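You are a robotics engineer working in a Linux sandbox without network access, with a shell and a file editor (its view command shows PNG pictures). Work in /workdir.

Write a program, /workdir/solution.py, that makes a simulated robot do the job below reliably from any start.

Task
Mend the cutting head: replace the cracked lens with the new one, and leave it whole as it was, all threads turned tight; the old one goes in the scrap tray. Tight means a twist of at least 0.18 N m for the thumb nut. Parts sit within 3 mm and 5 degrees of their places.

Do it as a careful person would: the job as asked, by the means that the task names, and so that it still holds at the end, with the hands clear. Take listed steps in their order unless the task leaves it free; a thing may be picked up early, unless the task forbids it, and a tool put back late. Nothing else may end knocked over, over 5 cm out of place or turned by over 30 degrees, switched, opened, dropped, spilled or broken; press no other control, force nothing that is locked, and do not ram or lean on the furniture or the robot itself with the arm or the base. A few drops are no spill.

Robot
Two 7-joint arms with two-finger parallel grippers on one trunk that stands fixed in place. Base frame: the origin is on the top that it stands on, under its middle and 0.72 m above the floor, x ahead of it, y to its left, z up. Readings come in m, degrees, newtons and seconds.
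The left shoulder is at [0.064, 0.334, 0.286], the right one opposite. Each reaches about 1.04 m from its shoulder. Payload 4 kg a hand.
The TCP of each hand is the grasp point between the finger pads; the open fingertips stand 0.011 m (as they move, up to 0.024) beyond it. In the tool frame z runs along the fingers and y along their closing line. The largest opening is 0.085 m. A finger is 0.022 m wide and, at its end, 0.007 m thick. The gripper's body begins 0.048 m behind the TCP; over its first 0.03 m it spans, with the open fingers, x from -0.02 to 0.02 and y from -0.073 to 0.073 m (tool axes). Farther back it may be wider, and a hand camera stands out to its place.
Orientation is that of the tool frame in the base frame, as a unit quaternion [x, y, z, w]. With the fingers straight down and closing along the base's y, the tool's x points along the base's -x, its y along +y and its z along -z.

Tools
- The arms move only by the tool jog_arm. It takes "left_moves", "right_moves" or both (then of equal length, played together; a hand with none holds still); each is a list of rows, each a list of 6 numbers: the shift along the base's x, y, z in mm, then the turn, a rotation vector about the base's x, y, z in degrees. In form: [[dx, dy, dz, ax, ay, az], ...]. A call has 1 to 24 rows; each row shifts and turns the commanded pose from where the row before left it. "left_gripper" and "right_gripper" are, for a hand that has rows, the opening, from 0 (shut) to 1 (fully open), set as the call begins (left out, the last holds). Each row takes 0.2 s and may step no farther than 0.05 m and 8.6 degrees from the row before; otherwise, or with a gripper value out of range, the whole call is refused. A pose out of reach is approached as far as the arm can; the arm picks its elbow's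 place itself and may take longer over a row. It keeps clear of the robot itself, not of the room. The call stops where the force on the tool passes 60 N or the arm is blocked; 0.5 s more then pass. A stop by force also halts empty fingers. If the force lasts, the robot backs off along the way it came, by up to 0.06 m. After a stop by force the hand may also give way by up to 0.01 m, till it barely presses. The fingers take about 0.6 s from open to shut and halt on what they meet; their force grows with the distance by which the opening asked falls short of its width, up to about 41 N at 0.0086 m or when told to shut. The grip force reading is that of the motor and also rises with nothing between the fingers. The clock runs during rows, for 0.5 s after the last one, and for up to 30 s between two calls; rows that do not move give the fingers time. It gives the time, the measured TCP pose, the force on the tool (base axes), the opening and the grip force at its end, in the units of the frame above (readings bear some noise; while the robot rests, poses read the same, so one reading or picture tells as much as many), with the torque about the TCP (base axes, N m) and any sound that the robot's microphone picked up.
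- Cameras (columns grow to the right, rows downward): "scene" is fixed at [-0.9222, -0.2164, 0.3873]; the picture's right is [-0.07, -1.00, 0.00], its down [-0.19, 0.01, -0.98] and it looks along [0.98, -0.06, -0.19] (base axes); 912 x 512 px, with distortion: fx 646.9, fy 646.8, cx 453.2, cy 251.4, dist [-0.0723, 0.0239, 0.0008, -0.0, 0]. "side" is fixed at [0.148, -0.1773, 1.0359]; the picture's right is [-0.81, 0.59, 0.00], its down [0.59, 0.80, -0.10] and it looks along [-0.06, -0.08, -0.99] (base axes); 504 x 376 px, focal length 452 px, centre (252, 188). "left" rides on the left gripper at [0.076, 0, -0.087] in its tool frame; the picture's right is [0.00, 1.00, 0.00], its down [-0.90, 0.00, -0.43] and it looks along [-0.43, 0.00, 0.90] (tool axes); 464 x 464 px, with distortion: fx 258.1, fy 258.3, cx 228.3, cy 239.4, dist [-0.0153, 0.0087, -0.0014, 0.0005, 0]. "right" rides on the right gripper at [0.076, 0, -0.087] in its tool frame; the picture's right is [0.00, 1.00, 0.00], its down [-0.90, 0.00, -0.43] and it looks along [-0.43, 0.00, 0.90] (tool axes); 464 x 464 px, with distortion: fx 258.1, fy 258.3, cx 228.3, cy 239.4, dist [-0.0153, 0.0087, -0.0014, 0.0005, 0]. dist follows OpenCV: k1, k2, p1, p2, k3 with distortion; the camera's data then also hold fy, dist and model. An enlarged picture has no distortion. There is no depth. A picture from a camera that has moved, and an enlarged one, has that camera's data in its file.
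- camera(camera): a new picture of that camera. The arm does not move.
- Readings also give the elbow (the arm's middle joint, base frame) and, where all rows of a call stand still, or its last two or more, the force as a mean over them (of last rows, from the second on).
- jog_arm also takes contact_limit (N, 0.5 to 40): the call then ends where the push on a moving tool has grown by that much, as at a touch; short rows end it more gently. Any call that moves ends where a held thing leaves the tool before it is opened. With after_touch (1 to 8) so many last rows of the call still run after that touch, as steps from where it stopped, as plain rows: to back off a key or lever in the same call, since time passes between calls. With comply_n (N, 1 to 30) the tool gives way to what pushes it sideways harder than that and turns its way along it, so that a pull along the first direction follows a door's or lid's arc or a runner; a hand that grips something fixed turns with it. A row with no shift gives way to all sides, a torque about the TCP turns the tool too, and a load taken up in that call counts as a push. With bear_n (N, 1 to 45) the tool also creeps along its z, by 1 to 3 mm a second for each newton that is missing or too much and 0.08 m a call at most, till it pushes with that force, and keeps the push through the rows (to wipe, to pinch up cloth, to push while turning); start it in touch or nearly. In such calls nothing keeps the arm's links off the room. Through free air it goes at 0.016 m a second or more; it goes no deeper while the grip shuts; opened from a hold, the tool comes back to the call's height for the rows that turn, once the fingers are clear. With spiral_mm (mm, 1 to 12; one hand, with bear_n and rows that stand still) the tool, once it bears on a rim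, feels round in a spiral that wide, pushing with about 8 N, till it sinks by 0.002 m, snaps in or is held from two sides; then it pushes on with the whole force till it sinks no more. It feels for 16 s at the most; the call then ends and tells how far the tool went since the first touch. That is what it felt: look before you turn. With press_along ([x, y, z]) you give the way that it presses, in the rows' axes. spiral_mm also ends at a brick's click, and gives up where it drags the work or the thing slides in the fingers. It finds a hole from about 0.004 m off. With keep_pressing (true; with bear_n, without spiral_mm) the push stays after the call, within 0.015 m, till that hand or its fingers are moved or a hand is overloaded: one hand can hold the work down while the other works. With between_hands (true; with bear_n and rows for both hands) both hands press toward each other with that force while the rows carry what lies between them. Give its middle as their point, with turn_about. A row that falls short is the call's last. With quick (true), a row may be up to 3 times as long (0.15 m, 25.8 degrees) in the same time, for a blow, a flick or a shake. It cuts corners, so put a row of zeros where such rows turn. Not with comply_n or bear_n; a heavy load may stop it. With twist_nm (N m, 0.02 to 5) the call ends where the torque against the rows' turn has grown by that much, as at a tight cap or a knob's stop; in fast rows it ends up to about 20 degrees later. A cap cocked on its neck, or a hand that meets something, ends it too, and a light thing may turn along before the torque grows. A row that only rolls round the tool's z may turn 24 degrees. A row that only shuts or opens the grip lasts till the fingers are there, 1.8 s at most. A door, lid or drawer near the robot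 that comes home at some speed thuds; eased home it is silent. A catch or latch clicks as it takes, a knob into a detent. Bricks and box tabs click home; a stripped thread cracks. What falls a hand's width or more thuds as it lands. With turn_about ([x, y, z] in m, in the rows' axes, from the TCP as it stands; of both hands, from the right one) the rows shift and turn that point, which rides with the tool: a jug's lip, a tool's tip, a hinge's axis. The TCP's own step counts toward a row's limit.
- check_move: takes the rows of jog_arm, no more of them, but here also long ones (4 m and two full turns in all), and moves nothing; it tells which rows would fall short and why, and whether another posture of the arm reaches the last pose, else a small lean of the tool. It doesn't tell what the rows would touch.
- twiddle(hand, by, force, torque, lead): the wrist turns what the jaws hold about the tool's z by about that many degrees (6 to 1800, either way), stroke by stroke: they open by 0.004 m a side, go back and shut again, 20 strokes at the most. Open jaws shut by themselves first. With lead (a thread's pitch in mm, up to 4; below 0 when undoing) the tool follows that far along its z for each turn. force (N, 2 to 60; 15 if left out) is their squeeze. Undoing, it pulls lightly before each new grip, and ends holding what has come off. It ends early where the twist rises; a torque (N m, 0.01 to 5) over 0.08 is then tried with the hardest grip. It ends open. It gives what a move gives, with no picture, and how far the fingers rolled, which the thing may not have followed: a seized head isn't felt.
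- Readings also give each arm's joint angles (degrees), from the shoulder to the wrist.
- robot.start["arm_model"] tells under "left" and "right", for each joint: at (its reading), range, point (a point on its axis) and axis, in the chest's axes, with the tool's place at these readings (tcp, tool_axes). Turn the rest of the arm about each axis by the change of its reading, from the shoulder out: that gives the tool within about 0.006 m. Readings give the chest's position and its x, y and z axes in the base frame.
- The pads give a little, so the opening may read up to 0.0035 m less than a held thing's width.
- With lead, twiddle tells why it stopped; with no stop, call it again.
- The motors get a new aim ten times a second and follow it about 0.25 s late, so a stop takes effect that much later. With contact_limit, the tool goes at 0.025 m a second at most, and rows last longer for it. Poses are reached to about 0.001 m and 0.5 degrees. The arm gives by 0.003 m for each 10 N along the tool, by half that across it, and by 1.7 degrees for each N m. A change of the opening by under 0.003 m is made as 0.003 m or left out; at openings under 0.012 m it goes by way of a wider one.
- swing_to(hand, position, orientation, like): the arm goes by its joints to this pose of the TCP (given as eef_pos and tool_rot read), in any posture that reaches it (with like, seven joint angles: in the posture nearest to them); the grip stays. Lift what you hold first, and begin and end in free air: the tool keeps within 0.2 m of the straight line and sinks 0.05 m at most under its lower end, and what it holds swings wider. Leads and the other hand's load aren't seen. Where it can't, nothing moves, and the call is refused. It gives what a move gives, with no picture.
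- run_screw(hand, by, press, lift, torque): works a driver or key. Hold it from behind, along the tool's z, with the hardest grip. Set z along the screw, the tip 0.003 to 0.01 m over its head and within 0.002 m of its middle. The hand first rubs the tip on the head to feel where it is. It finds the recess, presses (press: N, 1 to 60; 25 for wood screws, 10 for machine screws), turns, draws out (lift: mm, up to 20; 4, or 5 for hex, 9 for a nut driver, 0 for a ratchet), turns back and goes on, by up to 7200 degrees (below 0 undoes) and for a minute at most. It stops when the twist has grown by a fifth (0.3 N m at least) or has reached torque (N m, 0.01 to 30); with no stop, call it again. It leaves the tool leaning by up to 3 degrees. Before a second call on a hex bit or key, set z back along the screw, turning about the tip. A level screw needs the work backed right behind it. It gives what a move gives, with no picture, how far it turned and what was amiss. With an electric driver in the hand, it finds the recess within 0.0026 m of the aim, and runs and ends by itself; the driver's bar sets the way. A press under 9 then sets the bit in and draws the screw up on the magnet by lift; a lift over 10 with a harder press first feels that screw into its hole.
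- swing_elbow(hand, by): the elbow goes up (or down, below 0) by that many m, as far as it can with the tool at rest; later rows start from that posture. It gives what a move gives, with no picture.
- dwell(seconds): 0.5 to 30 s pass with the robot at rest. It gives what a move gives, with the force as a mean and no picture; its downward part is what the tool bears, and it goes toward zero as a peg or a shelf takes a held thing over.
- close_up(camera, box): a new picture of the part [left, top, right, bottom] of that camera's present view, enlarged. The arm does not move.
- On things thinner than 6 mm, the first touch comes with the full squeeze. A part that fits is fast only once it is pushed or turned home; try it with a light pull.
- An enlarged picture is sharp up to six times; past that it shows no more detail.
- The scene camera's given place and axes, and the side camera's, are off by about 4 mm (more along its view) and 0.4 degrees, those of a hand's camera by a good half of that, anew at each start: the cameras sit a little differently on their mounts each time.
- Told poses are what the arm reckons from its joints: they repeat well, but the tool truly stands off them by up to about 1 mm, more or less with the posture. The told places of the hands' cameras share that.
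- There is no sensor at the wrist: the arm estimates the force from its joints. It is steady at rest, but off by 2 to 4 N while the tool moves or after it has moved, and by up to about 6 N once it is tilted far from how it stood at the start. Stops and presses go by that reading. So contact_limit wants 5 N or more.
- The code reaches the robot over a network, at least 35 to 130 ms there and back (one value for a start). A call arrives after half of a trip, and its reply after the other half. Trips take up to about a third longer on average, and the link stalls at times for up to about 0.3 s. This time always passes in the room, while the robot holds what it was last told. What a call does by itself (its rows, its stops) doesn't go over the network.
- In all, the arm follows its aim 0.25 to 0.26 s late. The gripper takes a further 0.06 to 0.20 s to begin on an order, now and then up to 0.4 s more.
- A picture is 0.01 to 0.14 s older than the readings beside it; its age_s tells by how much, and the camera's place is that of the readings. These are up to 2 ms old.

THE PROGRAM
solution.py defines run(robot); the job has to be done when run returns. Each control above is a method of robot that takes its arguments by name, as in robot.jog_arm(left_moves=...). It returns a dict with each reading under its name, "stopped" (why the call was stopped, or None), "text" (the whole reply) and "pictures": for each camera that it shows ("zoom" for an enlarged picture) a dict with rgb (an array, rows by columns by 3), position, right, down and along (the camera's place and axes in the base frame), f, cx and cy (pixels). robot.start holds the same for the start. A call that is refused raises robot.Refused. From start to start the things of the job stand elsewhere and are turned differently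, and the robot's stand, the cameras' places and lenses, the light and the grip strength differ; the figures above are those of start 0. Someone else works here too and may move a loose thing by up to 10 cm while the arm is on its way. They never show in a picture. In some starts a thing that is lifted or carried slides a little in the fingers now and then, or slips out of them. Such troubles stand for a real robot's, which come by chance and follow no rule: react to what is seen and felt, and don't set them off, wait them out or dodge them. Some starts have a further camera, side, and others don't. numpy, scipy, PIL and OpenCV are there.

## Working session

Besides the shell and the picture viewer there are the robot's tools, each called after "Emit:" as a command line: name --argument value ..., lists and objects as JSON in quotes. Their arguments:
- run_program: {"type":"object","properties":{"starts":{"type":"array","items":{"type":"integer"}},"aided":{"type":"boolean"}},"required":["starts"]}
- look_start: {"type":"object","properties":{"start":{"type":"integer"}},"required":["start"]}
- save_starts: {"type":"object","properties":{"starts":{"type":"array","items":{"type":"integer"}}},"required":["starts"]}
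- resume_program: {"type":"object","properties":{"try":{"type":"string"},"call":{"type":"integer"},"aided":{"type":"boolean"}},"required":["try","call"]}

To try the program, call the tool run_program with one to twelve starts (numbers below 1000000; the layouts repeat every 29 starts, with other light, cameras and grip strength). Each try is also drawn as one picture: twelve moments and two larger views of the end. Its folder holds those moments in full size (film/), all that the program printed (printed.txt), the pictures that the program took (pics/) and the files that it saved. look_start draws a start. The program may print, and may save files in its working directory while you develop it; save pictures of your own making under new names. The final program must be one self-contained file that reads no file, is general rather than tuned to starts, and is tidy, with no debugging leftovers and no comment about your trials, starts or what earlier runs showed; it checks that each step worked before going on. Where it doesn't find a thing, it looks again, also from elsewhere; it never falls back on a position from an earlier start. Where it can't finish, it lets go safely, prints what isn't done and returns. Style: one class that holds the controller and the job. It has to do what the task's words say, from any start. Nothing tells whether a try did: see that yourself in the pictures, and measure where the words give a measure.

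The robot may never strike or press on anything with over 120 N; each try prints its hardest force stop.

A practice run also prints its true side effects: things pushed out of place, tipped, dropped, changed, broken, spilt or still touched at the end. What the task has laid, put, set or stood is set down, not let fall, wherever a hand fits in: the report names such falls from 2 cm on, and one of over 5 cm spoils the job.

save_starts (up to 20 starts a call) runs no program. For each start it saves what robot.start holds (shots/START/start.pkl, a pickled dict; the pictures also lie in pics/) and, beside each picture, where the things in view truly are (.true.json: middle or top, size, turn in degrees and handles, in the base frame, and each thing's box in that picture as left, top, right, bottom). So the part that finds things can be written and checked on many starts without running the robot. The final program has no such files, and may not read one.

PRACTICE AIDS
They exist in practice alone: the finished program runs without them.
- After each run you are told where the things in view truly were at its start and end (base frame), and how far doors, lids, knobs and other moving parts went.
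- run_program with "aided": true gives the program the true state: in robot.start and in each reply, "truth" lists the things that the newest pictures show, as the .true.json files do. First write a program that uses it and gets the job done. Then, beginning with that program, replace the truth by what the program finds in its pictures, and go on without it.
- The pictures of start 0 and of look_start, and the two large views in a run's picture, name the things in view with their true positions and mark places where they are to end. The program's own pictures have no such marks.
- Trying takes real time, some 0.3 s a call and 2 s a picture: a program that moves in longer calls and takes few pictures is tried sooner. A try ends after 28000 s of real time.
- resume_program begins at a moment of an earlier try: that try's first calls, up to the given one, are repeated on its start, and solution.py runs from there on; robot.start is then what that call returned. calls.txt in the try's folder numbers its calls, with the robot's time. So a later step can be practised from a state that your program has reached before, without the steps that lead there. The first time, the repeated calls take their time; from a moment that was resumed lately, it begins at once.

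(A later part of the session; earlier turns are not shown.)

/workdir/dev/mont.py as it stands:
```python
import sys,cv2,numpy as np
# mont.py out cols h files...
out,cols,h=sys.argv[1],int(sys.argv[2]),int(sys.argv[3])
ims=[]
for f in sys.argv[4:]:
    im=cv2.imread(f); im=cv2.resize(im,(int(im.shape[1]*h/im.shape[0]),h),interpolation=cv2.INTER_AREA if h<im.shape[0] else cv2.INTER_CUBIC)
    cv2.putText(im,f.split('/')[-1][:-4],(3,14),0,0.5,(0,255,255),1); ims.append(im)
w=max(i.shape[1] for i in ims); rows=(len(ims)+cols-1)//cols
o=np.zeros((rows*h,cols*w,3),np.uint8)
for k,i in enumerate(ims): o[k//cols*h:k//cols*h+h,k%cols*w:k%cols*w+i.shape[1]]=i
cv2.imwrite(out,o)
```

View /workdir/dev/a.png

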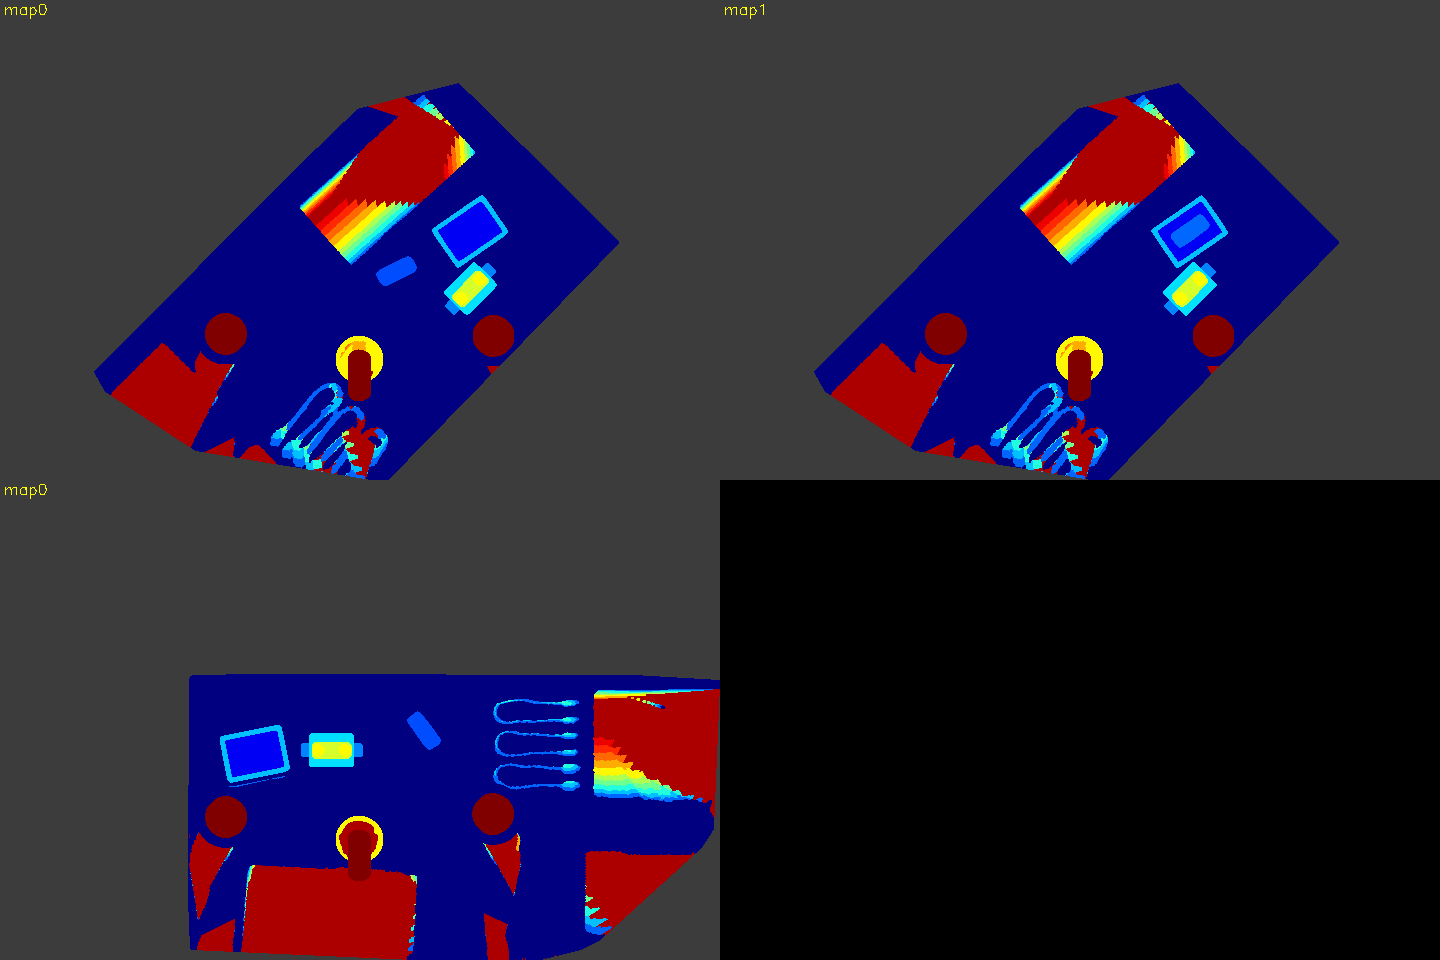

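```bash
cd /workdir; cat > dev/lg.sh <<'E'
sed -E "s/ j3,7 \[[^]]*\]//; s/ cpu0\.[0-9]//; s/-0\.0([] ])/0\1/g; s/ 0\.0([] ])/ 0\1/g; s/ 0\.0([] ])/ 0\1/g; s/  +/ /g; s/stopped in row ([0-9]+) \([a-z]+ hand\): the /r\1 /; s/; the commanded pose.*//; s/on the tool changed by as much as was asked//" "$@" | grep -v "pic "
E
sh dev/lg.sh runs/011_start9/log.txt | grep -v "regrip\|unscrew\|take_hold\|align" | sed -n 24,130p | cut -c1-170
```

```text
#95 161s l rise<pick [220.3 103.5 154.5 85.6 0 -0.2] F [0.0 0 0.8] T0.04 w26.0 
 > pick first thumb nut True
#96 164s l raise_elbow<travel [220.6 103.3 154.3 85.6 0 -0.2] F [1.2 1.5 2.2] T0.17 w26.0 left hand out of reach, approached as far as the arm can: row 1
#98 168s l follow<travel [312.0 74.9 99.0 -29.8 -0.3 0.1] F [-0.5 1.7 1.3] T0.00 w25.6 
 > fit first thumb nut [311.5 75.1 53.6 -29.8 -0.3 0.1] q0.52 d[-0.8 -0.1 -0.4 0 0 0] TRUE [312 75] z55 yaw48 tilt0
 > fit first thumb nut [311.6 75.1 53.6 -29.8 -0.8 0.1] q0.56 d[-0.7 -0.1 -0.4 0 -0.4 0] TRUE [312 75] z55 yaw48 tilt0
 > fit first thumb nut [311.4 75.1 53.3 -29.8 -0.8 0.1] q0.53 d[-1.0 -0.1 -0.5 0 9.6 0] TRUE [312 75] z55 yaw48 tilt0
 > fit first thumb nut [313.9 71.9 61.6 -29.8 4.6 0.1] q0.44 d[1.6 -1.7 8.0 0 -5.0 0] TRUE [312 75] z55 yaw48 tilt0
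 > fit first thumb nut [311.4 75.1 53.3 -29.8 -0.8 0.1] q0.52 d[-0.9 -0.2 4.3 0 -0.5 0] TRUE [312 75] z55 yaw48 tilt0
 > fit first thumb nut [311.4 75.2 53.2 -29.8 -0.8 0.1] q0.53 d[-0.2 -0.1 4.3 0 9.5 0] TRUE [312 75] z55 yaw48 tilt0
 > fit first thumb nut [313.9 71.9 61.7 -29.8 4.6 0.1] q0.42 d[0.7 -1.7 13.0 0 -5.1 0] TRUE [312 75] z55 yaw48 tilt0
 > fit first thumb nut [314.7 71.6 62.9 -29.8 4.5 0.1] q0.36 d[9.7 -1.6 8.8 0 4.8 0] TRUE [312 75] z55 yaw48 tilt0
 > fit first thumb nut [311.4 75.1 53.3 -29.8 -0.8 0.1] q0.53 d[4.9 -0.1 -1.6 0 9.6 0] TRUE [312 75] z55 yaw48 tilt0
 > fit first thumb nut [314.1 71.9 61.9 -29.8 4.8 0.1] q0.43 d[7.6 -1.6 9.3 0 -4.9 0] TRUE [312 75] z55 yaw48 tilt0
 > fit first thumb nut [311.6 75.0 53.7 -29.8 -0.7 0.1] q0.55 d[5.3 -0.1 4.7 0 -0.4 0] TRUE [312 75] z55 yaw48 tilt0
 > fit first thumb nut [311.4 75.2 53.2 -29.8 -0.8 0.1] q0.53 d[5.7 -0.2 3.3 0 9.5 0] TRUE [312 75] z55 yaw48 tilt0
 > fit first thumb nut [311.6 75.1 53.7 -29.8 -0.6 0.1] q0.50 d[4.4 -0.1 5.6 0 -10.3 0] TRUE [312 75] z55 yaw48 tilt0
 > fit first thumb nut [311.5 75.1 53.5 -29.8 -0.8 0.1] q0.56 d[-6.8 -0.1 -0.5 0 -0.4 0] TRUE [312 75] z55 yaw48 tilt0
 > fit first thumb nut [311.4 75.1 53.3 -29.8 -0.8 0.1] q0.53 d[-6.9 -0.2 0.5 0 9.5 0] TRUE [312 75] z55 yaw48 tilt0
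 > fit first thumb nut [304.0 79.5 75.2 -29.7 41.9 0.1] q0.43 d[-18.9 0 18.3 0 32.2 0] TRUE [312 75] z55 yaw48 tilt0
 > fit first thumb nut [311.4 75.1 53.2 -29.8 -0.8 0.1] q0.52 d[-6.9 -0.2 4.3 0 -0.5 0] TRUE [312 75] z55 yaw48 tilt0
 > fit first thumb nut [311.4 75.2 53.2 -29.8 -0.9 0.1] q0.53 d[-6.1 -0.2 5.3 0 9.5 0] TRUE [312 75] z55 yaw48 tilt0
 > fit first thumb nut [308.6 76.8 55.7 -29.8 8.9 0.1] q0.34 d[-11.2 -0.1 4.8 0 -0.8 0] TRUE [312 75] z55 yaw48 tilt0
#102 174s l lower<set_down [312.5 74.5 44.9 -30.0 0 -0.1] F [1.5 0.1 0.6] T0.26 w25.6 
#103 175s l grip<release [312.4 74.6 44.8 -30.0 0 -0.1] F [1.5 0 1.1] T0.24 w44.0 
#104 177s l rise<put [312.6 74.4 101.0 -30.0 0 -0.1] F [1.2 1.4 1.0] T0.01 w44.0 
 > fit first thumb nut [311.6 72.8 0 -30.1 0 0] q0.83 d[0.4 -2.3 0 0 0 0] TRUE [311 73] z0 yaw49 tilt0
 > put first thumb nut bench now bench
#107 183s l follow<travel [227.4 38.3 154.7 -185.5 0.3 -0.1] F [1.2 0.7 0.9] T0.24 w44.0 
#108 184s l follow<travel [222.3 35.8 155.2 -201.3 0.1 -0.2] F [1.7 0.4 1.3] T0.12 w44.0 
 > approach second thumb nut -> bench via bench grasp [0.0 0 45.0 0 0 0]
#112 189s l lower<pick [220.1 35.3 128.7 -201.4 0 -0.1] F [2.2 0.8 2.1] T0.27 w44.0 
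#164 289s l rise<pick [220.7 35.8 155.3 79.0 0.2 -0.3] F [0.9 0.4 -0.4] T0.05 w26.0 
 > pick second thumb nut True
#165 291s l raise_elbow<travel [221.2 35.7 155.1 79.0 0.2 -0.3] F [1.2 -0.1 -0.3] T0.08 w26.0 left hand out of reach, approached as far as the arm can: row 1
#167 296s l follow<travel [312.7 -0.5 98.7 -60.2 -0.5 0.1] F [1.0 3.1 1.1] T0.08 w26.0 
 > fit second thumb nut [313.0 -0.5 54.0 -60.2 -0.5 0.1] q0.64 d[-0.2 0.1 0.3 0 0 0] TRUE [312 0] z54 yaw35 tilt1
 > fit second thumb nut [313.0 -0.4 53.7 -60.2 -0.9 0.1] q0.66 d[-0.3 0.2 0 0 -0.5 0] TRUE [312 0] z54 yaw35 tilt1
 > fit second thumb nut [313.0 -0.4 53.6 -60.2 -1.0 0.1] q0.64 d[-0.3 0.2 0 0 9.5 0] TRUE [312 0] z54 yaw35 tilt1
 > fit second thumb nut [313.0 -0.5 53.7 -60.2 -1.0 0.1] q0.57 d[-0.3 0.1 0 0 -10.5 0] TRUE [312 0] z54 yaw35 tilt1
 > fit second thumb nut [313.0 -0.4 53.7 -60.2 -0.9 0.1] q0.62 d[-0.3 0.2 5.0 0 -0.5 0] TRUE [312 0] z54 yaw35 tilt1
 > fit second thumb nut [313.0 -0.4 53.7 -60.2 -0.9 0.1] q0.64 d[0.6 0.2 5.0 0 9.5 0] TRUE [312 0] z54 yaw35 tilt1
 > fit second thumb nut [312.9 -0.5 53.7 -60.2 -0.9 0.1] q0.52 d[-1.1 0.1 4.9 0 -10.5 0] TRUE [312 0] z54 yaw35 tilt1
 > fit second thumb nut [313.0 -0.4 53.6 -60.2 -1.0 0.1] q0.63 d[5.7 0.2 -0.1 0 -0.5 0] TRUE [312 0] z54 yaw35 tilt1
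 > fit second thumb nut [313.0 -0.4 53.7 -60.2 -0.9 0.1] q0.64 d[5.6 0.2 -1.0 0 9.5 0] TRUE [312 0] z54 yaw35 tilt1
 > fit second thumb nut [313.0 -0.5 53.7 -60.2 -1.0 0.1] q0.60 d[5.7 0.2 1.0 0 -10.5 0] TRUE [312 0] z54 yaw35 tilt1
 > fit second thumb nut [313.0 -0.4 53.7 -60.2 -1.0 0.1] q0.63 d[5.7 0.2 5.0 0 -0.5 0] TRUE [312 0] z54 yaw35 tilt1
 > fit second thumb nut [313.0 -0.4 53.7 -60.2 -1.0 0.1] q0.64 d[6.5 0.2 3.9 0 9.5 0] TRUE [312 0] z54 yaw35 tilt1
 > fit second thumb nut [313.0 -0.5 53.7 -60.2 -1.0 0.1] q0.55 d[4.8 0.2 6.0 0 -10.5 0] TRUE [312 0] z54 yaw35 tilt1
 > fit second thumb nut [313.0 -0.4 53.7 -60.2 -0.9 0.1] q0.66 d[-6.3 0.2 0 0 -0.4 0] TRUE [312 0] z54 yaw35 tilt1
 > fit second thumb nut [313.0 -0.4 53.6 -60.2 -0.9 0.1] q0.67 d[-6.2 0.2 1.0 0 9.5 0] TRUE [312 0] z54 yaw35 tilt1
 > fit second thumb nut [308.0 8.1 75.7 -60.0 43.9 0.2] q0.48 d[-19.6 0.2 19.0 0 34.4 0] TRUE [312 0] z54 yaw35 tilt1
 > fit second thumb nut [313.0 -0.4 53.7 -60.2 -0.9 0.1] q0.64 d[-6.3 0.2 5.0 0 -0.4 0] TRUE [312 0] z54 yaw35 tilt1
 > fit second thumb nut [313.0 -0.4 53.6 -60.2 -1.0 0.1] q0.64 d[-5.4 0.2 5.9 0 9.5 0] TRUE [312 0] z54 yaw35 tilt1
 > fit second thumb nut [316.0 -7.2 64.6 -60.1 5.3 0.1] q0.41 d[-1.6 -0.5 15.8 0 -4.3 0] TRUE [312 0] z54 yaw35 tilt1
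#169 300s l lower<set_down [312.6 -0.3 44.5 -60.1 0 0] F [0.2 1.6 6.1] T0.16 w26.0 
#170 301s l grip<release [312.8 -0.2 43.4 -60.1 0 0] F [0.6 1.3 0.2] T0.09 w44.4 
#171 303s l rise<put [312.8 -0.3 99.6 -60.1 0 0] F [1.8 1.7 0.9] T-0.05 w44.4 
 > fit second thumb nut [312.9 -0.7 0 -60.1 0 0] q0.80 d[0.8 0 0 0 0 0] TRUE [312 0] z0 yaw35 tilt0
 > put second thumb nut bench now bench
#174 306s l follow<travel [220.1 70.0 136.9 -90.3 0.1 -0.1] F [2.0 1.3 0.1] T0.02 w44.4 
 > approach nozzle block -> bench via bench grasp [0.0 0 26.5 0 0 0]
#178 311s l lower<pick [220.6 70.5 96.3 -90.2 -0.2 0] F [0.8 1.0 0.9] T0.21 w44.4 
#180 315s l rise<pick [220.7 70.1 137.0 -89.9 -0.2 -0.1] F [1.3 1.8 -0.7] T0.08 w35.2 
 > pick nozzle block True
#182 318s l follow<travel [149.6 -50.2 81.4 -60.5 0.2 0] F [1.8 0.9 0.1] T-0.06 w35.2 
 > fit nozzle block [150.1 -49.6 51.5 -60.3 0.2 0] q0.88 d[-0.2 0.8 -3.4 0.2 0 0] TRUE [149 -50] z52 yaw120 tilt0
#187 323s l lower<set_down [149.1 -50.9 29.2 -60.5 0.1 -0.1] F [-0.1 0.5 0.2] T0.18 w35.2 
#188 324s l grip<release [149.1 -51.0 29.3 -60.5 0.1 -0.1] F [0.0 0.6 1.6] T0.12 w44.8 
#189 327s l rise<put [149.4 -50.5 85.2 -60.5 0.1 -0.1] F [0.5 -0.7 0.1] T0.00 w44.8 
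 > fit nozzle block [149.6 -51.4 0 -60.4 0 0] q1.00 d[1.0 -1.1 0 -0.3 0 0] TRUE [149 -51] z0 yaw120 tilt0
 > put nozzle block bench now bench
#192 329s l follow<travel [220.3 69.8 136.6 -90.0 -0.3 0.2] F [1.6 -0.1 -0.1] T0.05 w44.8 
 > approach window cell -> bench via bench grasp [0.0 0 26.5 0 0 0]
#194 333s l lower<pick [221.6 69.4 84.2 -90.2 -0.1 0.1] F [0.3 0 2.9] T0.21 w44.8 
#196 337s l rise<pick [221.3 69.9 137.1 -90.0 -0.1 0.1] F [-0.4 1.6 -0.4] T-0.02 w35.2 
 > pick window cell True
#198 340s l follow<travel [325.3 137.1 80.5 -30.3 0.1 0] F [-1.8 1.0 -0.2] T0.18 w35.2 
 > fit window cell [324.8 137.6 54.4 -30.5 0.1 0] q0.86 d[-0.7 0.2 0.4 -0.2 0 0] TRUE [324 137] z55 yaw150 tilt0
#200 344s l lower<set_down [325.3 137.3 26.1 -30.0 0 0] F [0.4 0.1 0.7] T0.07 w35.2 
#201 344s l grip<release [325.4 137.3 26.0 -30.0 0 0] F [1.0 0 0.9] T0.04 w44.4 
#202 347s l rise<put [325.5 137.0 82.5 -30.1 -0.1 0.1] F [0.8 -0.3 0] T0.10 w44.4 
 > fit window cell [325.7 137.4 0 -30.0 0 0] q1.00 d[0.7 0.3 0 0.1 0 0] TRUE [325 137] z0 yaw150 tilt0
 > put window cell bench now bench
#205 350s l follow<travel [220.8 70.2 137.3 -90.2 0.1 0.4] F [2.3 1.5 1.6] T-0.06 w44.4 
 > approach spacer plate -> bench via bench grasp [0.0 0 26.5 0 0 0]
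#208 355s l lower<pick [220.7 69.2 75.5 -90.2 0.1 0.2] F [0.3 1.2 2.6] T0.01 w44.4 
#210 359s l rise<pick [220.9 69.1 136.9 -89.8 0 0.3] F [0.7 2.8 -0.5] T0.07 w35.2 
 > pick spacer plate True
#212 363s l follow<travel [263.3 -62.5 81.2 -0.2 0.2 -0.1] F [2.3 1.0 -0.2] T0.21 w35.2 
 > fit spacer plate [262.3 -62.3 53.2 -0.3 0.2 -0.1] q0.86 d[-0.9 0.2 -1.5 -0.1 0 0] TRUE [262 -63] z54 yaw180 tilt0
#217 369s l lower<set_down [263.6 -62.7 27.5 0 0.1 -0.1] F [0.0 -0.9 0.8] T0.13 w35.2 
#218 370s l grip<release [263.4 -62.9 26.4 0 -0.3 0.2] F [1.7 1.3 0.9] T0.00 w44.4 
#219 372s l rise<put [263.3 -63.0 83.2 0 -0.3 0.2] F [2.1 -0.4 0.6] T-0.01 w44.4 
 > fit spacer plate [262.9 -62.8 0 0 0 0] q1.00 d[0.4 -0.3 0 0.1 0 0] TRUE [262 -63] z0 yaw-180 tilt0
 > put spacer plate bench now bench
#222 377s l follow<travel [221.2 71.8 136.9 -89.8 -6.2 -0.1] F [0.3 1.0 0.2] T0.08 w44.4 
 > approach cracked lens -> tray via tray grasp [-1.7 0 27.6 0 -6.0 0]
#226 383s l lower<pick [219.7 71.5 64.8 -89.9 -5.9 -0.2] F [1.3 1.5 0.2] T0.21 w44.4 
#228 388s l rise<pick [220.1 71.0 137.7 -89.9 -6.0 -0.2] F [0.8 0 0.8] T0.06 w35.6 
 > pick cracked lens True
#230 393s l follow<travel [230.3 211.4 106.7 59.8 -9.9 4.4] F [-0.5 -1.1 1.2] T0.18 w35.6 
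#231 396s l follow<travel [222.2 247.7 92.5 130.7 -11.9 6.0] F [1.0 2.6 -0.2] T-0.01 w35.6 
 > fit cracked lens [217.0 248.6 64.0 131.4 -6.0 5.9] q0.87 d[-0.6 0.3 -1.4 0 0 0] TRUE [218 249] z57 yaw-48 tilt9
 > fit scrap tray [210.6 262.9 0 101.4 0 0] q0.76 d[1.6 3.5 0 0 0 0] TRUE [210 263] z0 yaw101 tilt0
#237 402s l lower<set_down [221.5 249.1 38.3 130.7 -11.9 6.1] F [1.0 1.0 3.1] T0.02 w35.6 STOP r12 force 
#238 403s l lower<set_down [221.7 249.1 38.3 130.7 -11.8 6.0] F [1.1 1.0 3.0] T0.02 w35.6 
```

```bash
cd /workdir; sh dev/lg.sh runs/011_start3/log.txt | sed -n '/approach new lens/,$p' | grep -v "regrip\|take_hold\|follow\|cinch \[" | awk '/stroke<screw/{if($0!~/STOP/)next} {print}' | grep -v align | cut -c1-170; grep "stroke<cinch\|> cinch" runs/011_start3/log.txt | sed -E 's/.* T(-?[0-9.]+) .*/\1/' | tr '\n' ' '
```

```text
 > approach new lens -> head via head grasp [0.0 0 26.5 0 0 0]
 > fit new lens [217.8 -94.2 0 -63.9 0 0] q1.00 d[0.2 -3.2 0 0.1 0 0] TRUE [218 -94] z0 yaw-64 tilt0
#384 511s l lower<pick [217.6 -94.3 26.4 -63.8 0.2 0.1] F [0.8 -0.2 -0.7] T-0.24 w44.4 
#386 514s l rise<pick [217.7 -94.3 82.6 -63.8 0.2 0.1] F [1.6 -2.2 -4.7] T-0.15 w35.3 
 > pick new lens True
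 > fit new lens [175.3 -275.7 108.3 -45.0 0.3 -0.1] q0.87 d[-0.4 -0.6 -0.5 0.1 0 0] TRUE [177 -276] z109 yaw-45 tilt0
#392 521s l lower<thread_on [177.0 -275.9 114.7 -45.2 0 0.3] F [-0.7 0.2 0.8] T-0.05 w35.3 
#393 524s l lower<thread_on [176.9 -276.1 62.7 -45.2 0.1 0.2] F [1.0 -0.7 0.7] T-0.07 w35.3 
#394 526s l grip<release [176.9 -276.0 61.4 -45.2 0.1 0.2] F [2.2 0 0.2] T-0.11 w44.4 
#395 528s l rise<put [177.1 -275.9 137.8 -45.2 0 0.3] F [2.0 0 -2.7] T-0.20 w44.4 
 > fit new lens [176.8 -276.3 35.7 -45.0 0 0] q0.99 d[0.4 0 -0.3 -0.1 0 0] TRUE [178 -276] z36 yaw-45 tilt0
 > put new lens head now head
 > approach spacer plate -> head via head grasp [0.0 0 26.5 0 0 0]
 > fit spacer plate [-50.1 -163.1 0 -104.9 0 0] q1.00 d[-0.1 -0.3 0 0 0 0] TRUE [-49 -163] z0 yaw-105 tilt0
#403 537s l lower<pick [-50.1 -162.6 26.1 -104.7 0.2 0.3] F [-0.1 -0.2 -1.4] T-0.13 w44.4 
#405 541s l rise<pick [-50.1 -162.8 81.3 -104.7 -0.3 0.4] F [0.6 -2.7 -3.3] T-0.13 w35.3 
 > pick spacer plate True
 > fit spacer plate [176.1 -275.9 108.1 -44.7 0 -0.3] q0.86 d[0 -0.2 -1.2 0.2 0 0] TRUE [177 -276] z108 yaw-45 tilt1
#413 552s l lower<thread_on [176.5 -276.2 119.4 -45.0 0.2 0.2] F [0.0 0.8 -2.1] T0.01 w35.3 STOP r7 force 
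#414 553s l lower<thread_on [176.6 -276.2 116.5 -45.0 0.2 0.2] F [0.1 -0.7 -1.8] T0.16 w35.3 
#415 556s l lower<thread_on [176.3 -276.1 75.5 -45.0 0.1 0.1] F [-0.4 -0.8 3.0] T-0.01 w35.3 
#416 557s l grip<release [176.8 -276.3 75.2 -45.0 0.1 0.1] F [-0.4 0.5 -2.0] T0.00 w44.4 
#417 559s l rise<put [176.8 -276.7 138.7 -45.0 0.1 0.1] F [2.2 0.9 -4.1] T-0.06 w44.4 
 > fit spacer plate [176.8 -276.4 47.6 -44.8 0 0] q0.99 d[0.4 -0.1 -0.4 0 0 0] TRUE [177 -276] z48 yaw-45 tilt0
 > put spacer plate head now head
 > approach window cell -> head via head grasp [0.0 0 26.5 0 0 0]
 > fit window cell [149.9 -100.0 0 -74.6 0 0] q1.00 d[0.0 0.1 0 0 0 0] TRUE [150 -100] z0 yaw-75 tilt0
#425 567s l lower<pick [150.0 -99.7 26.5 -74.8 0 0] F [-0.3 -1.3 -1.2] T-0.10 w44.4 
#427 570s l rise<pick [149.5 -99.9 81.5 -74.7 -0.2 0] F [0.9 -0.6 -4.2] T-0.21 w35.3 
 > pick window cell True
 > fit window cell [175.7 -276.6 109.2 -44.5 0.3 -0.1] q0.87 d[-0.3 -0.5 -1.0 0.1 0 0] TRUE [177 -276] z110 yaw-45 tilt0
#437 580s l lower<thread_on [176.7 -275.3 115.3 -44.8 0.1 0] F [1.1 -0.2 -1.3] T-0.28 w35.3 
#438 582s l lower<thread_on [176.8 -276.1 84.7 -44.8 0.1 0] F [0.3 0.9 -1.4] T-0.18 w35.3 
#439 583s l grip<release [176.8 -276.0 84.2 -44.8 0.1 0] F [1.4 -1.1 -2.0] T-0.18 w44.4 
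#440 585s l rise<put [176.6 -275.7 138.0 -44.8 0.1 0] F [0.8 -2.2 -2.1] T-0.23 w44.4 
 > fit window cell [176.7 -276.3 57.5 -44.6 0 0] q0.99 d[0.2 0 -0.5 0.3 0 0] TRUE [177 -276] z58 yaw-45 tilt0
 > put window cell head now head
 > approach nozzle block -> head via head grasp [0.0 0 26.5 0 0 0]
 > fit nozzle block [37.7 -150.5 0 -104.7 0 0] q1.00 d[0.3 -0.2 0 0 0 0] TRUE [38 -151] z0 yaw-105 tilt0
#446 592s l lower<pick [37.8 -150.6 25.8 -104.7 -0.3 -0.1] F [1.1 1.1 0.3] T-0.12 w44.4 
#448 595s l rise<pick [37.9 -151.0 81.6 -104.7 -0.3 -0.1] F [0.9 -0.3 -4.0] T-0.14 w35.5 
 > pick nozzle block True
 > fit nozzle block [176.1 -275.1 109.6 -44.9 0.1 0.2] q0.88 d[-0.3 -0.2 0.7 0 0 0] TRUE [177 -275] z109 yaw-45 tilt0
#455 604s l lower<thread_on [176.7 -275.5 113.6 -44.9 0.1 0.2] F [0.6 -0.6 -1.1] T-0.06 w35.5 
#456 606s l lower<thread_on [176.7 -276.6 96.1 -44.9 -0.3 0] F [0.1 2.1 -0.1] T-0.21 w35.5 
#457 607s l grip<release [176.6 -276.4 96.0 -44.9 -0.2 -0.2] F [0.1 1.4 -2.0] T-0.20 w44.9 
#458 609s l rise<put [176.9 -275.3 136.3 -44.9 -0.2 -0.2] F [0.2 0.6 -5.5] T-0.07 w44.9 
 > fit nozzle block [176.2 -276.3 69.7 -44.9 0 0] q1.00 d[-0.1 -0.4 -0.3 0 0 0] TRUE [177 -276] z70 yaw-45 tilt0
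 > put nozzle block head now head
 > approach first thumb nut -> head via head grasp [1.7 0 44.9 0 6.0 0]
 > fit first thumb nut [112.4 -164.0 0 -84.9 0 0] q0.85 d[0.3 0.3 0 0 0 0] TRUE [113 -163] z0 yaw-124 tilt0
#464 615s l lower<pick [112.7 -166.0 44.6 -84.9 6.2 0.1] F [1.3 -1.0 0.5] T-0.10 w44.9 
#466 618s l rise<pick [112.8 -165.8 100.4 -84.9 6.2 0.1] F [0.9 -0.1 -4.1] T-0.06 w25.7 
 > pick first thumb nut True
 > fit first thumb nut [152.5 -252.7 109.2 58.4 0.2 0] q0.72 d[-0.6 -0.3 0.2 0 0 0] TRUE [153 -252] z109 yaw22 tilt0
#475 630s l lower<thread_on [153.0 -250.2 134.5 58.8 6.1 0] F [1.3 1.6 0.9] T-0.24 w25.7 STOP r7 force 
#476 630s l lower<thread_on [153.0 -250.2 134.5 58.7 6.1 0] F [1.0 3.0 4.7] T-0.24 w25.7 
#478 634s l stroke<screw [154.1 -251.7 134.2 -0.5 6.2 -0.1] F [1.3 0 -0.6] T-0.08 w25.7 STOP r9 torque grew by the amount asked
 > cinch False
#516 676s l stroke<screw [153.0 -250.4 134.6 50.9 5.8 0.3] F [2.4 -0.7 -1.4] T-0.02 w25.7 STOP r3 torque grew by the amount asked
 > cinch False
#547 709s l stroke<screw [153.1 -251.6 132.7 12.9 6.0 0.2] F [1.2 -1.5 -2.0] T-0.05 w25.7 STOP r7 torque grew by the amount asked
 > cinch False
#573 737s l stroke<screw [153.5 -250.8 132.2 34.8 6.1 0.1] F [1.7 -0.6 -0.6] T-0.03 w25.7 STOP r4 torque grew by the amount asked
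 > cinch False
#605 770s l stroke<screw [153.4 -250.7 132.5 41.1 5.9 -0.1] F [0.9 -1.2 -2.3] T-0.09 w25.7 STOP r4 torque grew by the amount asked
 > cinch False
#632 796s l stroke<screw [153.2 -250.4 132.8 44.5 5.9 0.1] F [0.8 -1.8 -1.1] T0.00 w25.9 STOP r3 torque grew by the amount asked
 > cinch False
#646 807s l stroke<screw [153.5 -250.9 131.4 35.0 5.8 0.2] F [2.2 -2.4 -2.0] T-0.03 w25.9 STOP r3 torque grew by the amount asked
 > cinch False
#684 849s l stroke<screw [152.9 -251.2 130.4 37.7 6.0 -0.1] F [0.7 -2.2 -1.0] T-0.07 w25.9 STOP r3 torque grew by the amount asked
 > cinch False
#704 869s l stroke<screw [153.6 -252.2 130.4 -12.3 6.2 -0.1] F [-1.6 1.4 -2.8] T-0.01 w25.7 STOP r10 torque grew by the amount asked
 > cinch False
#744 915s l stroke<screw [153.8 -250.8 129.6 26.8 5.8 -0.1] F [-0.2 -0.3 0] T-0.25 w25.9 STOP r6 torque grew by the amount asked
 > cinch True
#780 944s l grip<release [153.2 -252.2 129.6 -3.2 5.6 0] F [1.2 -0.2 -2.4] T-0.09 w44.4 
#781 946s l rise<put [153.3 -252.0 154.8 -3.2 5.6 0] F [1.3 -0.6 -4.3] T-0.10 w44.4 
 > put first thumb nut head now head cpu1.2
 > approach second thumb nut -> head via head grasp [0.0 0 45.0 0 0 0]
 > fit second thumb nut [237.7 -188.1 0 -74.9 0 0] q0.80 d[0.1 0.2 0 0 0 0] TRUE [238 -187] z0 yaw0 tilt0
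#785 952s l lower<pick [237.4 -187.5 44.2 -75.0 0.2 -0.1] F [0.9 -2.2 -0.1] T-0.20 w44.4 
#787 955s l rise<pick [237.6 -187.5 100.1 -75.0 0 0.2] F [1.2 -1.5 -2.4] T-0.10 w25.7 
 > pick second thumb nut True
 > fit second thumb nut [200.3 -301.4 108.7 62.3 0.1 -0.2] q0.72 d[-0.6 -0.7 -0.2 0 0 0] TRUE [201 -300] z110 yaw137 tilt0
#794 965s l lower<thread_on [200.2 -300.0 134.2 62.3 0 0.2] F [3.1 -3.3 1.9] T0.06 w25.7 
#815 998s l stroke<screw [200.2 -300.2 133.8 49.9 -0.1 0.3] F [-0.8 -1.6 -0.6] T-0.14 w25.7 STOP r3 torque grew by the amount asked
 > cinch False
#827 1008s l stroke<screw [200.1 -300.1 133.8 -5.8 -0.2 0.2] F [-0.3 -2.4 -1.6] T-0.27 w25.9 STOP r6 torque grew by the amount asked
 > cinch False
#847 1032s l stroke<screw [200.1 -300.1 132.0 -106.8 -0.1 -0.2] F [-1.8 0.5 -1.0] T0.11 w25.9 STOP r13 torque grew by the amount asked
 > cinch False
#869 1060s l stroke<screw [199.9 -300.4 131.9 -133.0 -0.3 0.1] F [-0.3 -1.4 -2.7] T0.11 w25.9 STOP r14 torque grew by the amount asked
 > cinch False
#897 1097s l stroke<screw [200.5 -300.3 130.0 -52.3 0.1 0.1] F [2.2 -1.0 -0.4] T-0.01 w25.9 STOP r10 torque grew by the amount asked
 > cinch False
#919 1121s l stroke<screw [200.4 -299.5 130.0 -103.5 0.2 -0.3] F [0.5 -1.4 -2.8] T0.03 w25.7 STOP r24 torque grew by the amount asked
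 > cinch False
#932 1136s l stroke<screw [199.9 -300.1 129.5 -18.4 0.1 0] F [1.7 -0.1 -0.3] T-0.25 w25.7 STOP r13 torque grew by the amount asked
 > cinch True
#953 1153s l grip<release [200.9 -299.5 129.1 32.8 0 0.1] F [1.8 -0.8 -2.5] T-0.16 w44.4 
#954 1155s l rise<put [200.6 -299.6 155.9 32.8 0 0.1] F [1.1 -0.6 -3.4] T-0.10 w44.4 
 > put second thumb nut head now head
#955 1156s l grip<withdraw [200.6 -299.6 155.7 32.8 0 0.1] F [1.0 -0.6 -3.4] T-0.10 w44.4 
The cutting head is mended.
-0.26 -0.21 -0.22 -0.02 -0.04 -0.01 0.04    > cinch False cpu0.0 -0.31 -0.27 -0.16 -0.17 -0.06 0.02 0.01    > cinch False cpu0.0 -0.13 -0.18 -0.22 -0.22 -0.11 -0.18 -0.13    > cinch False cpu0.0 -0.25 -0.20 -0.24 -0.19 -0.09 -0.11 -0.01    > cinch False cpu0.0 0.03 -0.04 -0.06 -0.01 -0.06 -0.06 -0.04    > cinch False cpu0.0 -0.15 -0.12 -0.11 -0.11 -0.13 -0.19 -0.22    > cinch False cpu0.0 -0.03 -0.03 0.00 0.05 -0.05 -0.01 -0.06    > cinch False cpu0.0 -0.31 -0.27 -0.25 -0.13 -0.24 -0.15 -0.07    > cinch False cpu0.0 -0.13 -0.16 -0.05 -0.01 0.03 0.03 -0.06    > cinch False cpu0.0 -0.16 -0.03 -0.03 0.00 0.14 0.13 0.31 0.25 0.15 0.10 0.15 0.24 0.21 0.27 0.19 0.25 0.17 0.20 0.22 0.24 0.15 0.03 0.11 0.08 0.18 0.33 0.16 0.36 0.26 0.16 0.29    > cinch True cpu0.2 -0.21 -0.22 -0.24 -0.21 -0.13 -0.10 -0.11    > cinch False cpu0.0 -0.04 0.07 0.06 -0.01 -0.03 0.00 0.09    > cinch False cpu0.0 -0.14 -0.18 -0.20 -0.17 -0.16 -0.18 -0.04    > cinch False cpu0.0 -0.10 -0.19 -0.24 -0.14 -0.19 -0.08 -0.04    > cinch False cpu0.0 0.03 0.14 0.08 0.10 0.03 0.05 0.08 0.07 0.04 0.13 0.08 0.03 0.06 0.08 -0.08 -0.18    > cinch False cpu0.0 -0.06 -0.21 -0.26 -0.17 -0.13 -0.03 -0.05    > cinch False cpu0.0 0.08 0.08 0.14 0.18 0.15 0.12 0.08 0.04 0.13 0.29 0.30 0.33 0.27 0.20 0.30    > cinch True cpu0.1 
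```

```bash
cd /workdir; sh dev/lg.sh runs/011_start9/log.txt | sed -n '/^#231/,/^#246/p' | cut -c1-200;  grep -A22 "^#84 " runs/011_start9/log.txt | cut -c1-200 | head -14; grep "check(" runs/011_*/log.txt | cut -c1-300 | head; grep -h "comes_free" -B1 runs/011_start3/log.txt | cut -c1-120; python3 dev/mont.py dev/a.png 4 400 runs/011_start9/pics/23[23]_zoom.png runs/011_start9/pics/24[0-4]*.png runs/011_start9/pics/099_zoom.png runs/011_start9/pics/183_zoom.png
```

```text
#231 396s l follow<travel [222.2 247.7 92.5 130.7 -11.9 6.0] F [1.0 2.6 -0.2] T-0.01 w35.6 
 > fit cracked lens [217.0 248.6 64.0 131.4 -6.0 5.9] q0.87 d[-0.6 0.3 -1.4 0 0 0] TRUE [218 249] z57 yaw-48 tilt9
 > fit scrap tray [210.6 262.9 0 101.4 0 0] q0.76 d[1.6 3.5 0 0 0 0] TRUE [210 263] z0 yaw101 tilt0
#234 397s l glide<align [222.2 249.0 94.2 130.7 -11.8 6.0] F [0.8 1.8 -1.9] T0.07 w35.6 
#235 398s l glide<align [221.7 249.7 93.9 130.7 -11.9 6.1] F [1.7 0.1 -0.2] T-0.09 w35.6 
#236 399s l glide<align [221.6 249.7 93.6 130.7 -11.9 6.1] F [1.2 0.1 0.1] T-0.09 w35.6 
#237 402s l lower<set_down [221.5 249.1 38.3 130.7 -11.9 6.1] F [1.0 1.0 3.1] T0.02 w35.6 STOP r12 force 
#238 403s l lower<set_down [221.7 249.1 38.3 130.7 -11.8 6.0] F [1.1 1.0 3.0] T0.02 w35.6 
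#239 404s l grip<release [222.6 249.7 38.2 130.7 -11.8 6.0] F [0.8 1.3 2.0] T0.18 w44.4 
#240 406s l rise<put [221.8 249.1 93.4 130.7 -11.8 6.0] F [0.4 0.9 0.8] T0.03 w44.4 
 > fit cracked lens [216.5 252.8 10.2 129.3 -5.8 6.2] q0.40 d[2.0 -1.4 0 -2.1 0 0] TRUE [218 252] z4 yaw-50 tilt0
 > put cracked lens tray now None
#244 410s l follow<travel [176.8 211.0 200.9 47.6 -0.4 0] F [1.7 1.8 -0.8] T-0.09 w44.4 
#247 413s l follow<travel [176.8 251.3 199.3 -27.5 0.1 0.4] F [-0.4 -0.1 0.6] T0.04 w44.4 
#250 416s l follow<travel [217.0 290.1 199.0 -102.1 -0.3 0] F [2.0 1.5 0.8] T0.17 w44.4 
#253 422s l follow<travel [177.0 209.7 331.1 47.8 0.3 -0.2] F [2.5 0.7 1.8] T0.18 w44.4 
#256 425s l follow<travel [177.6 290.0 328.7 -27.5 -0.1 -0.2] F [0.0 2.2 1.4] T0.05 w44.4 
#259 431s l follow<travel [217.0 330.1 330.3 -102.5 -0.1 0.2] F [-1.1 0.1 1.8] T-0.13 w44.4 
#262 435s l follow<travel [339.7 239.9 399.9 -9.8 0.4 0.1] F [-1.1 2.0 2.0] T0.14 w44.4 
#265 438s l follow<travel [299.9 210.3 399.8 -85.1 -0.3 0] F [2.6 2.6 0.6] T-0.03 w44.4 
#268 444s l follow<travel [358.8 449.8 400.1 50.1 0.2 -0.2] F [2.2 0.5 1.3] T0.05 w44.4 
#270 446s l raise_elbow<travel [358.8 449.7 400.0 49.8 0 -0.1] F [2.2 0.5 1.7] T0.05 w44.4 left hand out of reach, approached as far as the arm can: row 1
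#272 448s l follow<travel [520.3 219.5 399.4 -9.9 -0.1 0.2] F [1.7 0.7 0.2] T0.07 w44.4 
 > fit cracked lens [228.9 -197.6 0 36.8 0 0] q0.19 d[-5.1 -1.5 0 6.8 0 0] TRUE [218 252] z4 yaw-50 tilt0
 > fit cracked lens [306.6 -139.6 0 36.6 0 0] q0.28 d[-2.7 -1.5 0 -5.4 0 0] TRUE [218 252] z4 yaw-50 tilt0
#277 455s l follow<travel [198.6 660.9 399.8 119.8 0.1 0.1] F [1.7 2.0 -0.3] T-0.08 w44.4 
Stopped: the cracked lens is nowhere to be seen.
#279 456s l grip<withdraw [198.7 660.6 399.9 119.8 0.1 0.1] F [1.8 2.2 -0.4] T-0.08 w44.4 
#280 458s l raise_elbow<travel [198.9 660.5 399.8 119.8 0.1 0.1] F [2.1 0.9 1.0] T0.00 w44.4 left hand out of reach, approached as far as the arm can: row 1
#282 462s l follow<travel [340.5 240.4 400.3 -9.9 0 0.1] F [-1.5 2.2 -0.5] T0.07 w44.4 
Not done: the new lens is not on the head; the spacer plate is not on the head; the window cell is not on the head; the nozzle block is not on the head; the first thumb nut is not on the head; the sec
#84 139s l grip<take_hold [219.9 103.9 133.1 -194.4 0.1 -0.5] F [1.6 2.4 1.3] T0.27 w25.6 j3,7 [-41 118]  
#86 144s l stroke<unscrew [220.1 104.7 134.0 86.2 -0.1 -0.2] F [2.6 3.4 1.8] T0.06 w25.6 j3,7 [76 -98]  
#87 146s l grip<regrip [220.1 104.7 134.0 86.4 -0.0 -0.3] F [0.9 -0.3 2.0] T0.09 w34.4 j3,7 [76 -98]  
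#89 151s l stroke<regrip [220.8 103.1 133.3 -194.4 0.2 0.1] F [0.8 1.3 1.8] T0.29 w34.4 j3,7 [-63 102]  
#90 153s l raise_elbow<regrip [220.5 103.3 133.4 -194.1 0.1 0.1] F [0.3 1.0 0.6] T0.17 w34.4 j3,7 [-20 130]  left hand out of reach, approached as far as the arm can: row 1
#91 154s l grip<take_hold [220.5 103.7 133.5 -194.1 0.1 -0.0] F [0.9 2.3 0.8] T0.11 w26.0 j3,7 [-20 130]  
#93 159s l stroke<unscrew [220.3 103.5 134.0 85.7 -0.0 -0.2] F [0.7 1.1 4.9] T0.05 w26.0 j3,7 [80 -92]  
#94 160s l comes_free<unscrew [220.2 103.5 137.5 85.6 0.1 -0.2] F [0.8 0.8 1.3] T0.07 w26.0 j3,7 [81 -93]  
#95 161s l rise<pick [220.3 103.5 154.5 85.6 -0.0 -0.2] F [0.0 0.0 0.8] T0.04 w26.0 j3,7 [86 -96]  
   > pick first thumb nut True cpu0.2
#96 164s l raise_elbow<travel [220.6 103.3 154.3 85.6 -0.0 -0.2] F [1.2 1.5 2.2] T0.17 w26.0 j3,7 [55 -121]  left hand out of reach, approached as far as the arm can: row 1
#98 168s l follow<travel [312.0 74.9 99.0 -29.8 -0.3 0.1] F [-0.5 1.7 1.3] T0.00 w25.6 j3,7 [20 -1]  
#99 pic left zoom<measure_grasp
   > fit first thumb nut [311.5 75.1 53.6 -29.8 -0.3 0.1] q0.52 d[-0.8 -0.1 -0.4 -0.0 -0.0 -0.0] TRUE [312 75] z55 yaw48 tilt0 cpu0.0
#194 242s l stroke<unscrew [153.0 -250.3 134.3 59.0 5.8 -0.0] F [1.7 2.1 -0.7] T-0.29 w25.9 j3,7 [12 -128]  
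#195 243s l comes_free<unscrew [153.0 -250.3 134.3 58.9 5.8 -0.0] F [2.1 1.3 -7.2] T-0.23 w25.9 j3,7 [12 -128]  
#196 244s l comes_free<unscrew [153.0 -250.3 134.3 58.8 5.8 -0.0] F [1.8 3.5 -1.3] T-0.24 w25.9 j3,7 [12 -128]  
--
#202 252s l stroke<unscrew [153.1 -249.8 134.1 59.0 6.0 -0.2] F [3.4 3.0 -1.8] T-0.19 w25.7 j3,7 [12 -128]  
#203 253s l comes_free<unscrew [153.1 -249.8 134.1 58.9 5.9 -0.2] F [3.6 2.0 -8.5] T-0.15 w25.7 j3,7 [12 -128]  
#204 254s l comes_free<unscrew [153.1 -249.8 134.1 58.9 5.9 -0.2] F [3.4 3.7 -2.6] T-0.16 w25.7 j3,7 [12 -128]  
--
#210 261s l stroke<unscrew [153.2 -250.2 133.7 59.1 5.9 0.2] F [3.0 1.8 -1.8] T-0.16 w25.9 j3,7 [12 -128]  
#211 262s l comes_free<unscrew [153.1 -251.1 138.2 58.9 6.2 0.1] F [1.3 -1.5 -4.3] T-0.05 w25.9 j3,7 [12 -128]  
--
#293 388s l stroke<unscrew [200.0 -300.0 134.5 62.1 -0.0 -0.0] F [3.5 0.1 -1.2] T0.11 w25.7 j3,7 [35 -125]  
#294 389s l comes_free<unscrew [200.1 -300.0 134.5 62.0 -0.0 -0.0] F [3.4 -1.4 -7.6] T0.11 w25.7 j3,7 [35 -125]  
#295 390s l comes_free<unscrew [200.1 -300.1 134.5 62.0 -0.0 -0.0] F [2.8 0.8 -1.3] T0.10 w25.7 j3,7 [35 -125]  
--
#301 399s l stroke<unscrew [199.9 -300.3 134.1 62.3 0.1 -0.1] F [1.6 -0.9 0.2] T-0.24 w25.7 j3,7 [35 -125]  
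#302 400s l comes_free<unscrew [200.1 -300.0 137.3 62.1 0.1 -0.1] F [1.1 0.7 -2.4] T-0.08 w25.7 j3,7 [35 -125]  [ WARN:0@0.013] global loadsave.cpp:275 findDecoder imread_('runs/011_start9/pics/23[23]_zoom.png'): can't open/read file: check file path/integrity
Traceback (most recent call last):
  File "/workdir/dev/mont.py", line 6, in <module>
    im=cv2.imread(f); im=cv2.resize(im,(int(im.shape[1]*h/im.shape[0]),h),interpolation=cv2.INTER_AREA if h<im.shape[0] else cv2.INTER_CUBIC)
                                            ^^^^^^^^
AttributeError: 'NoneType' object has no attribute 'shape'
```

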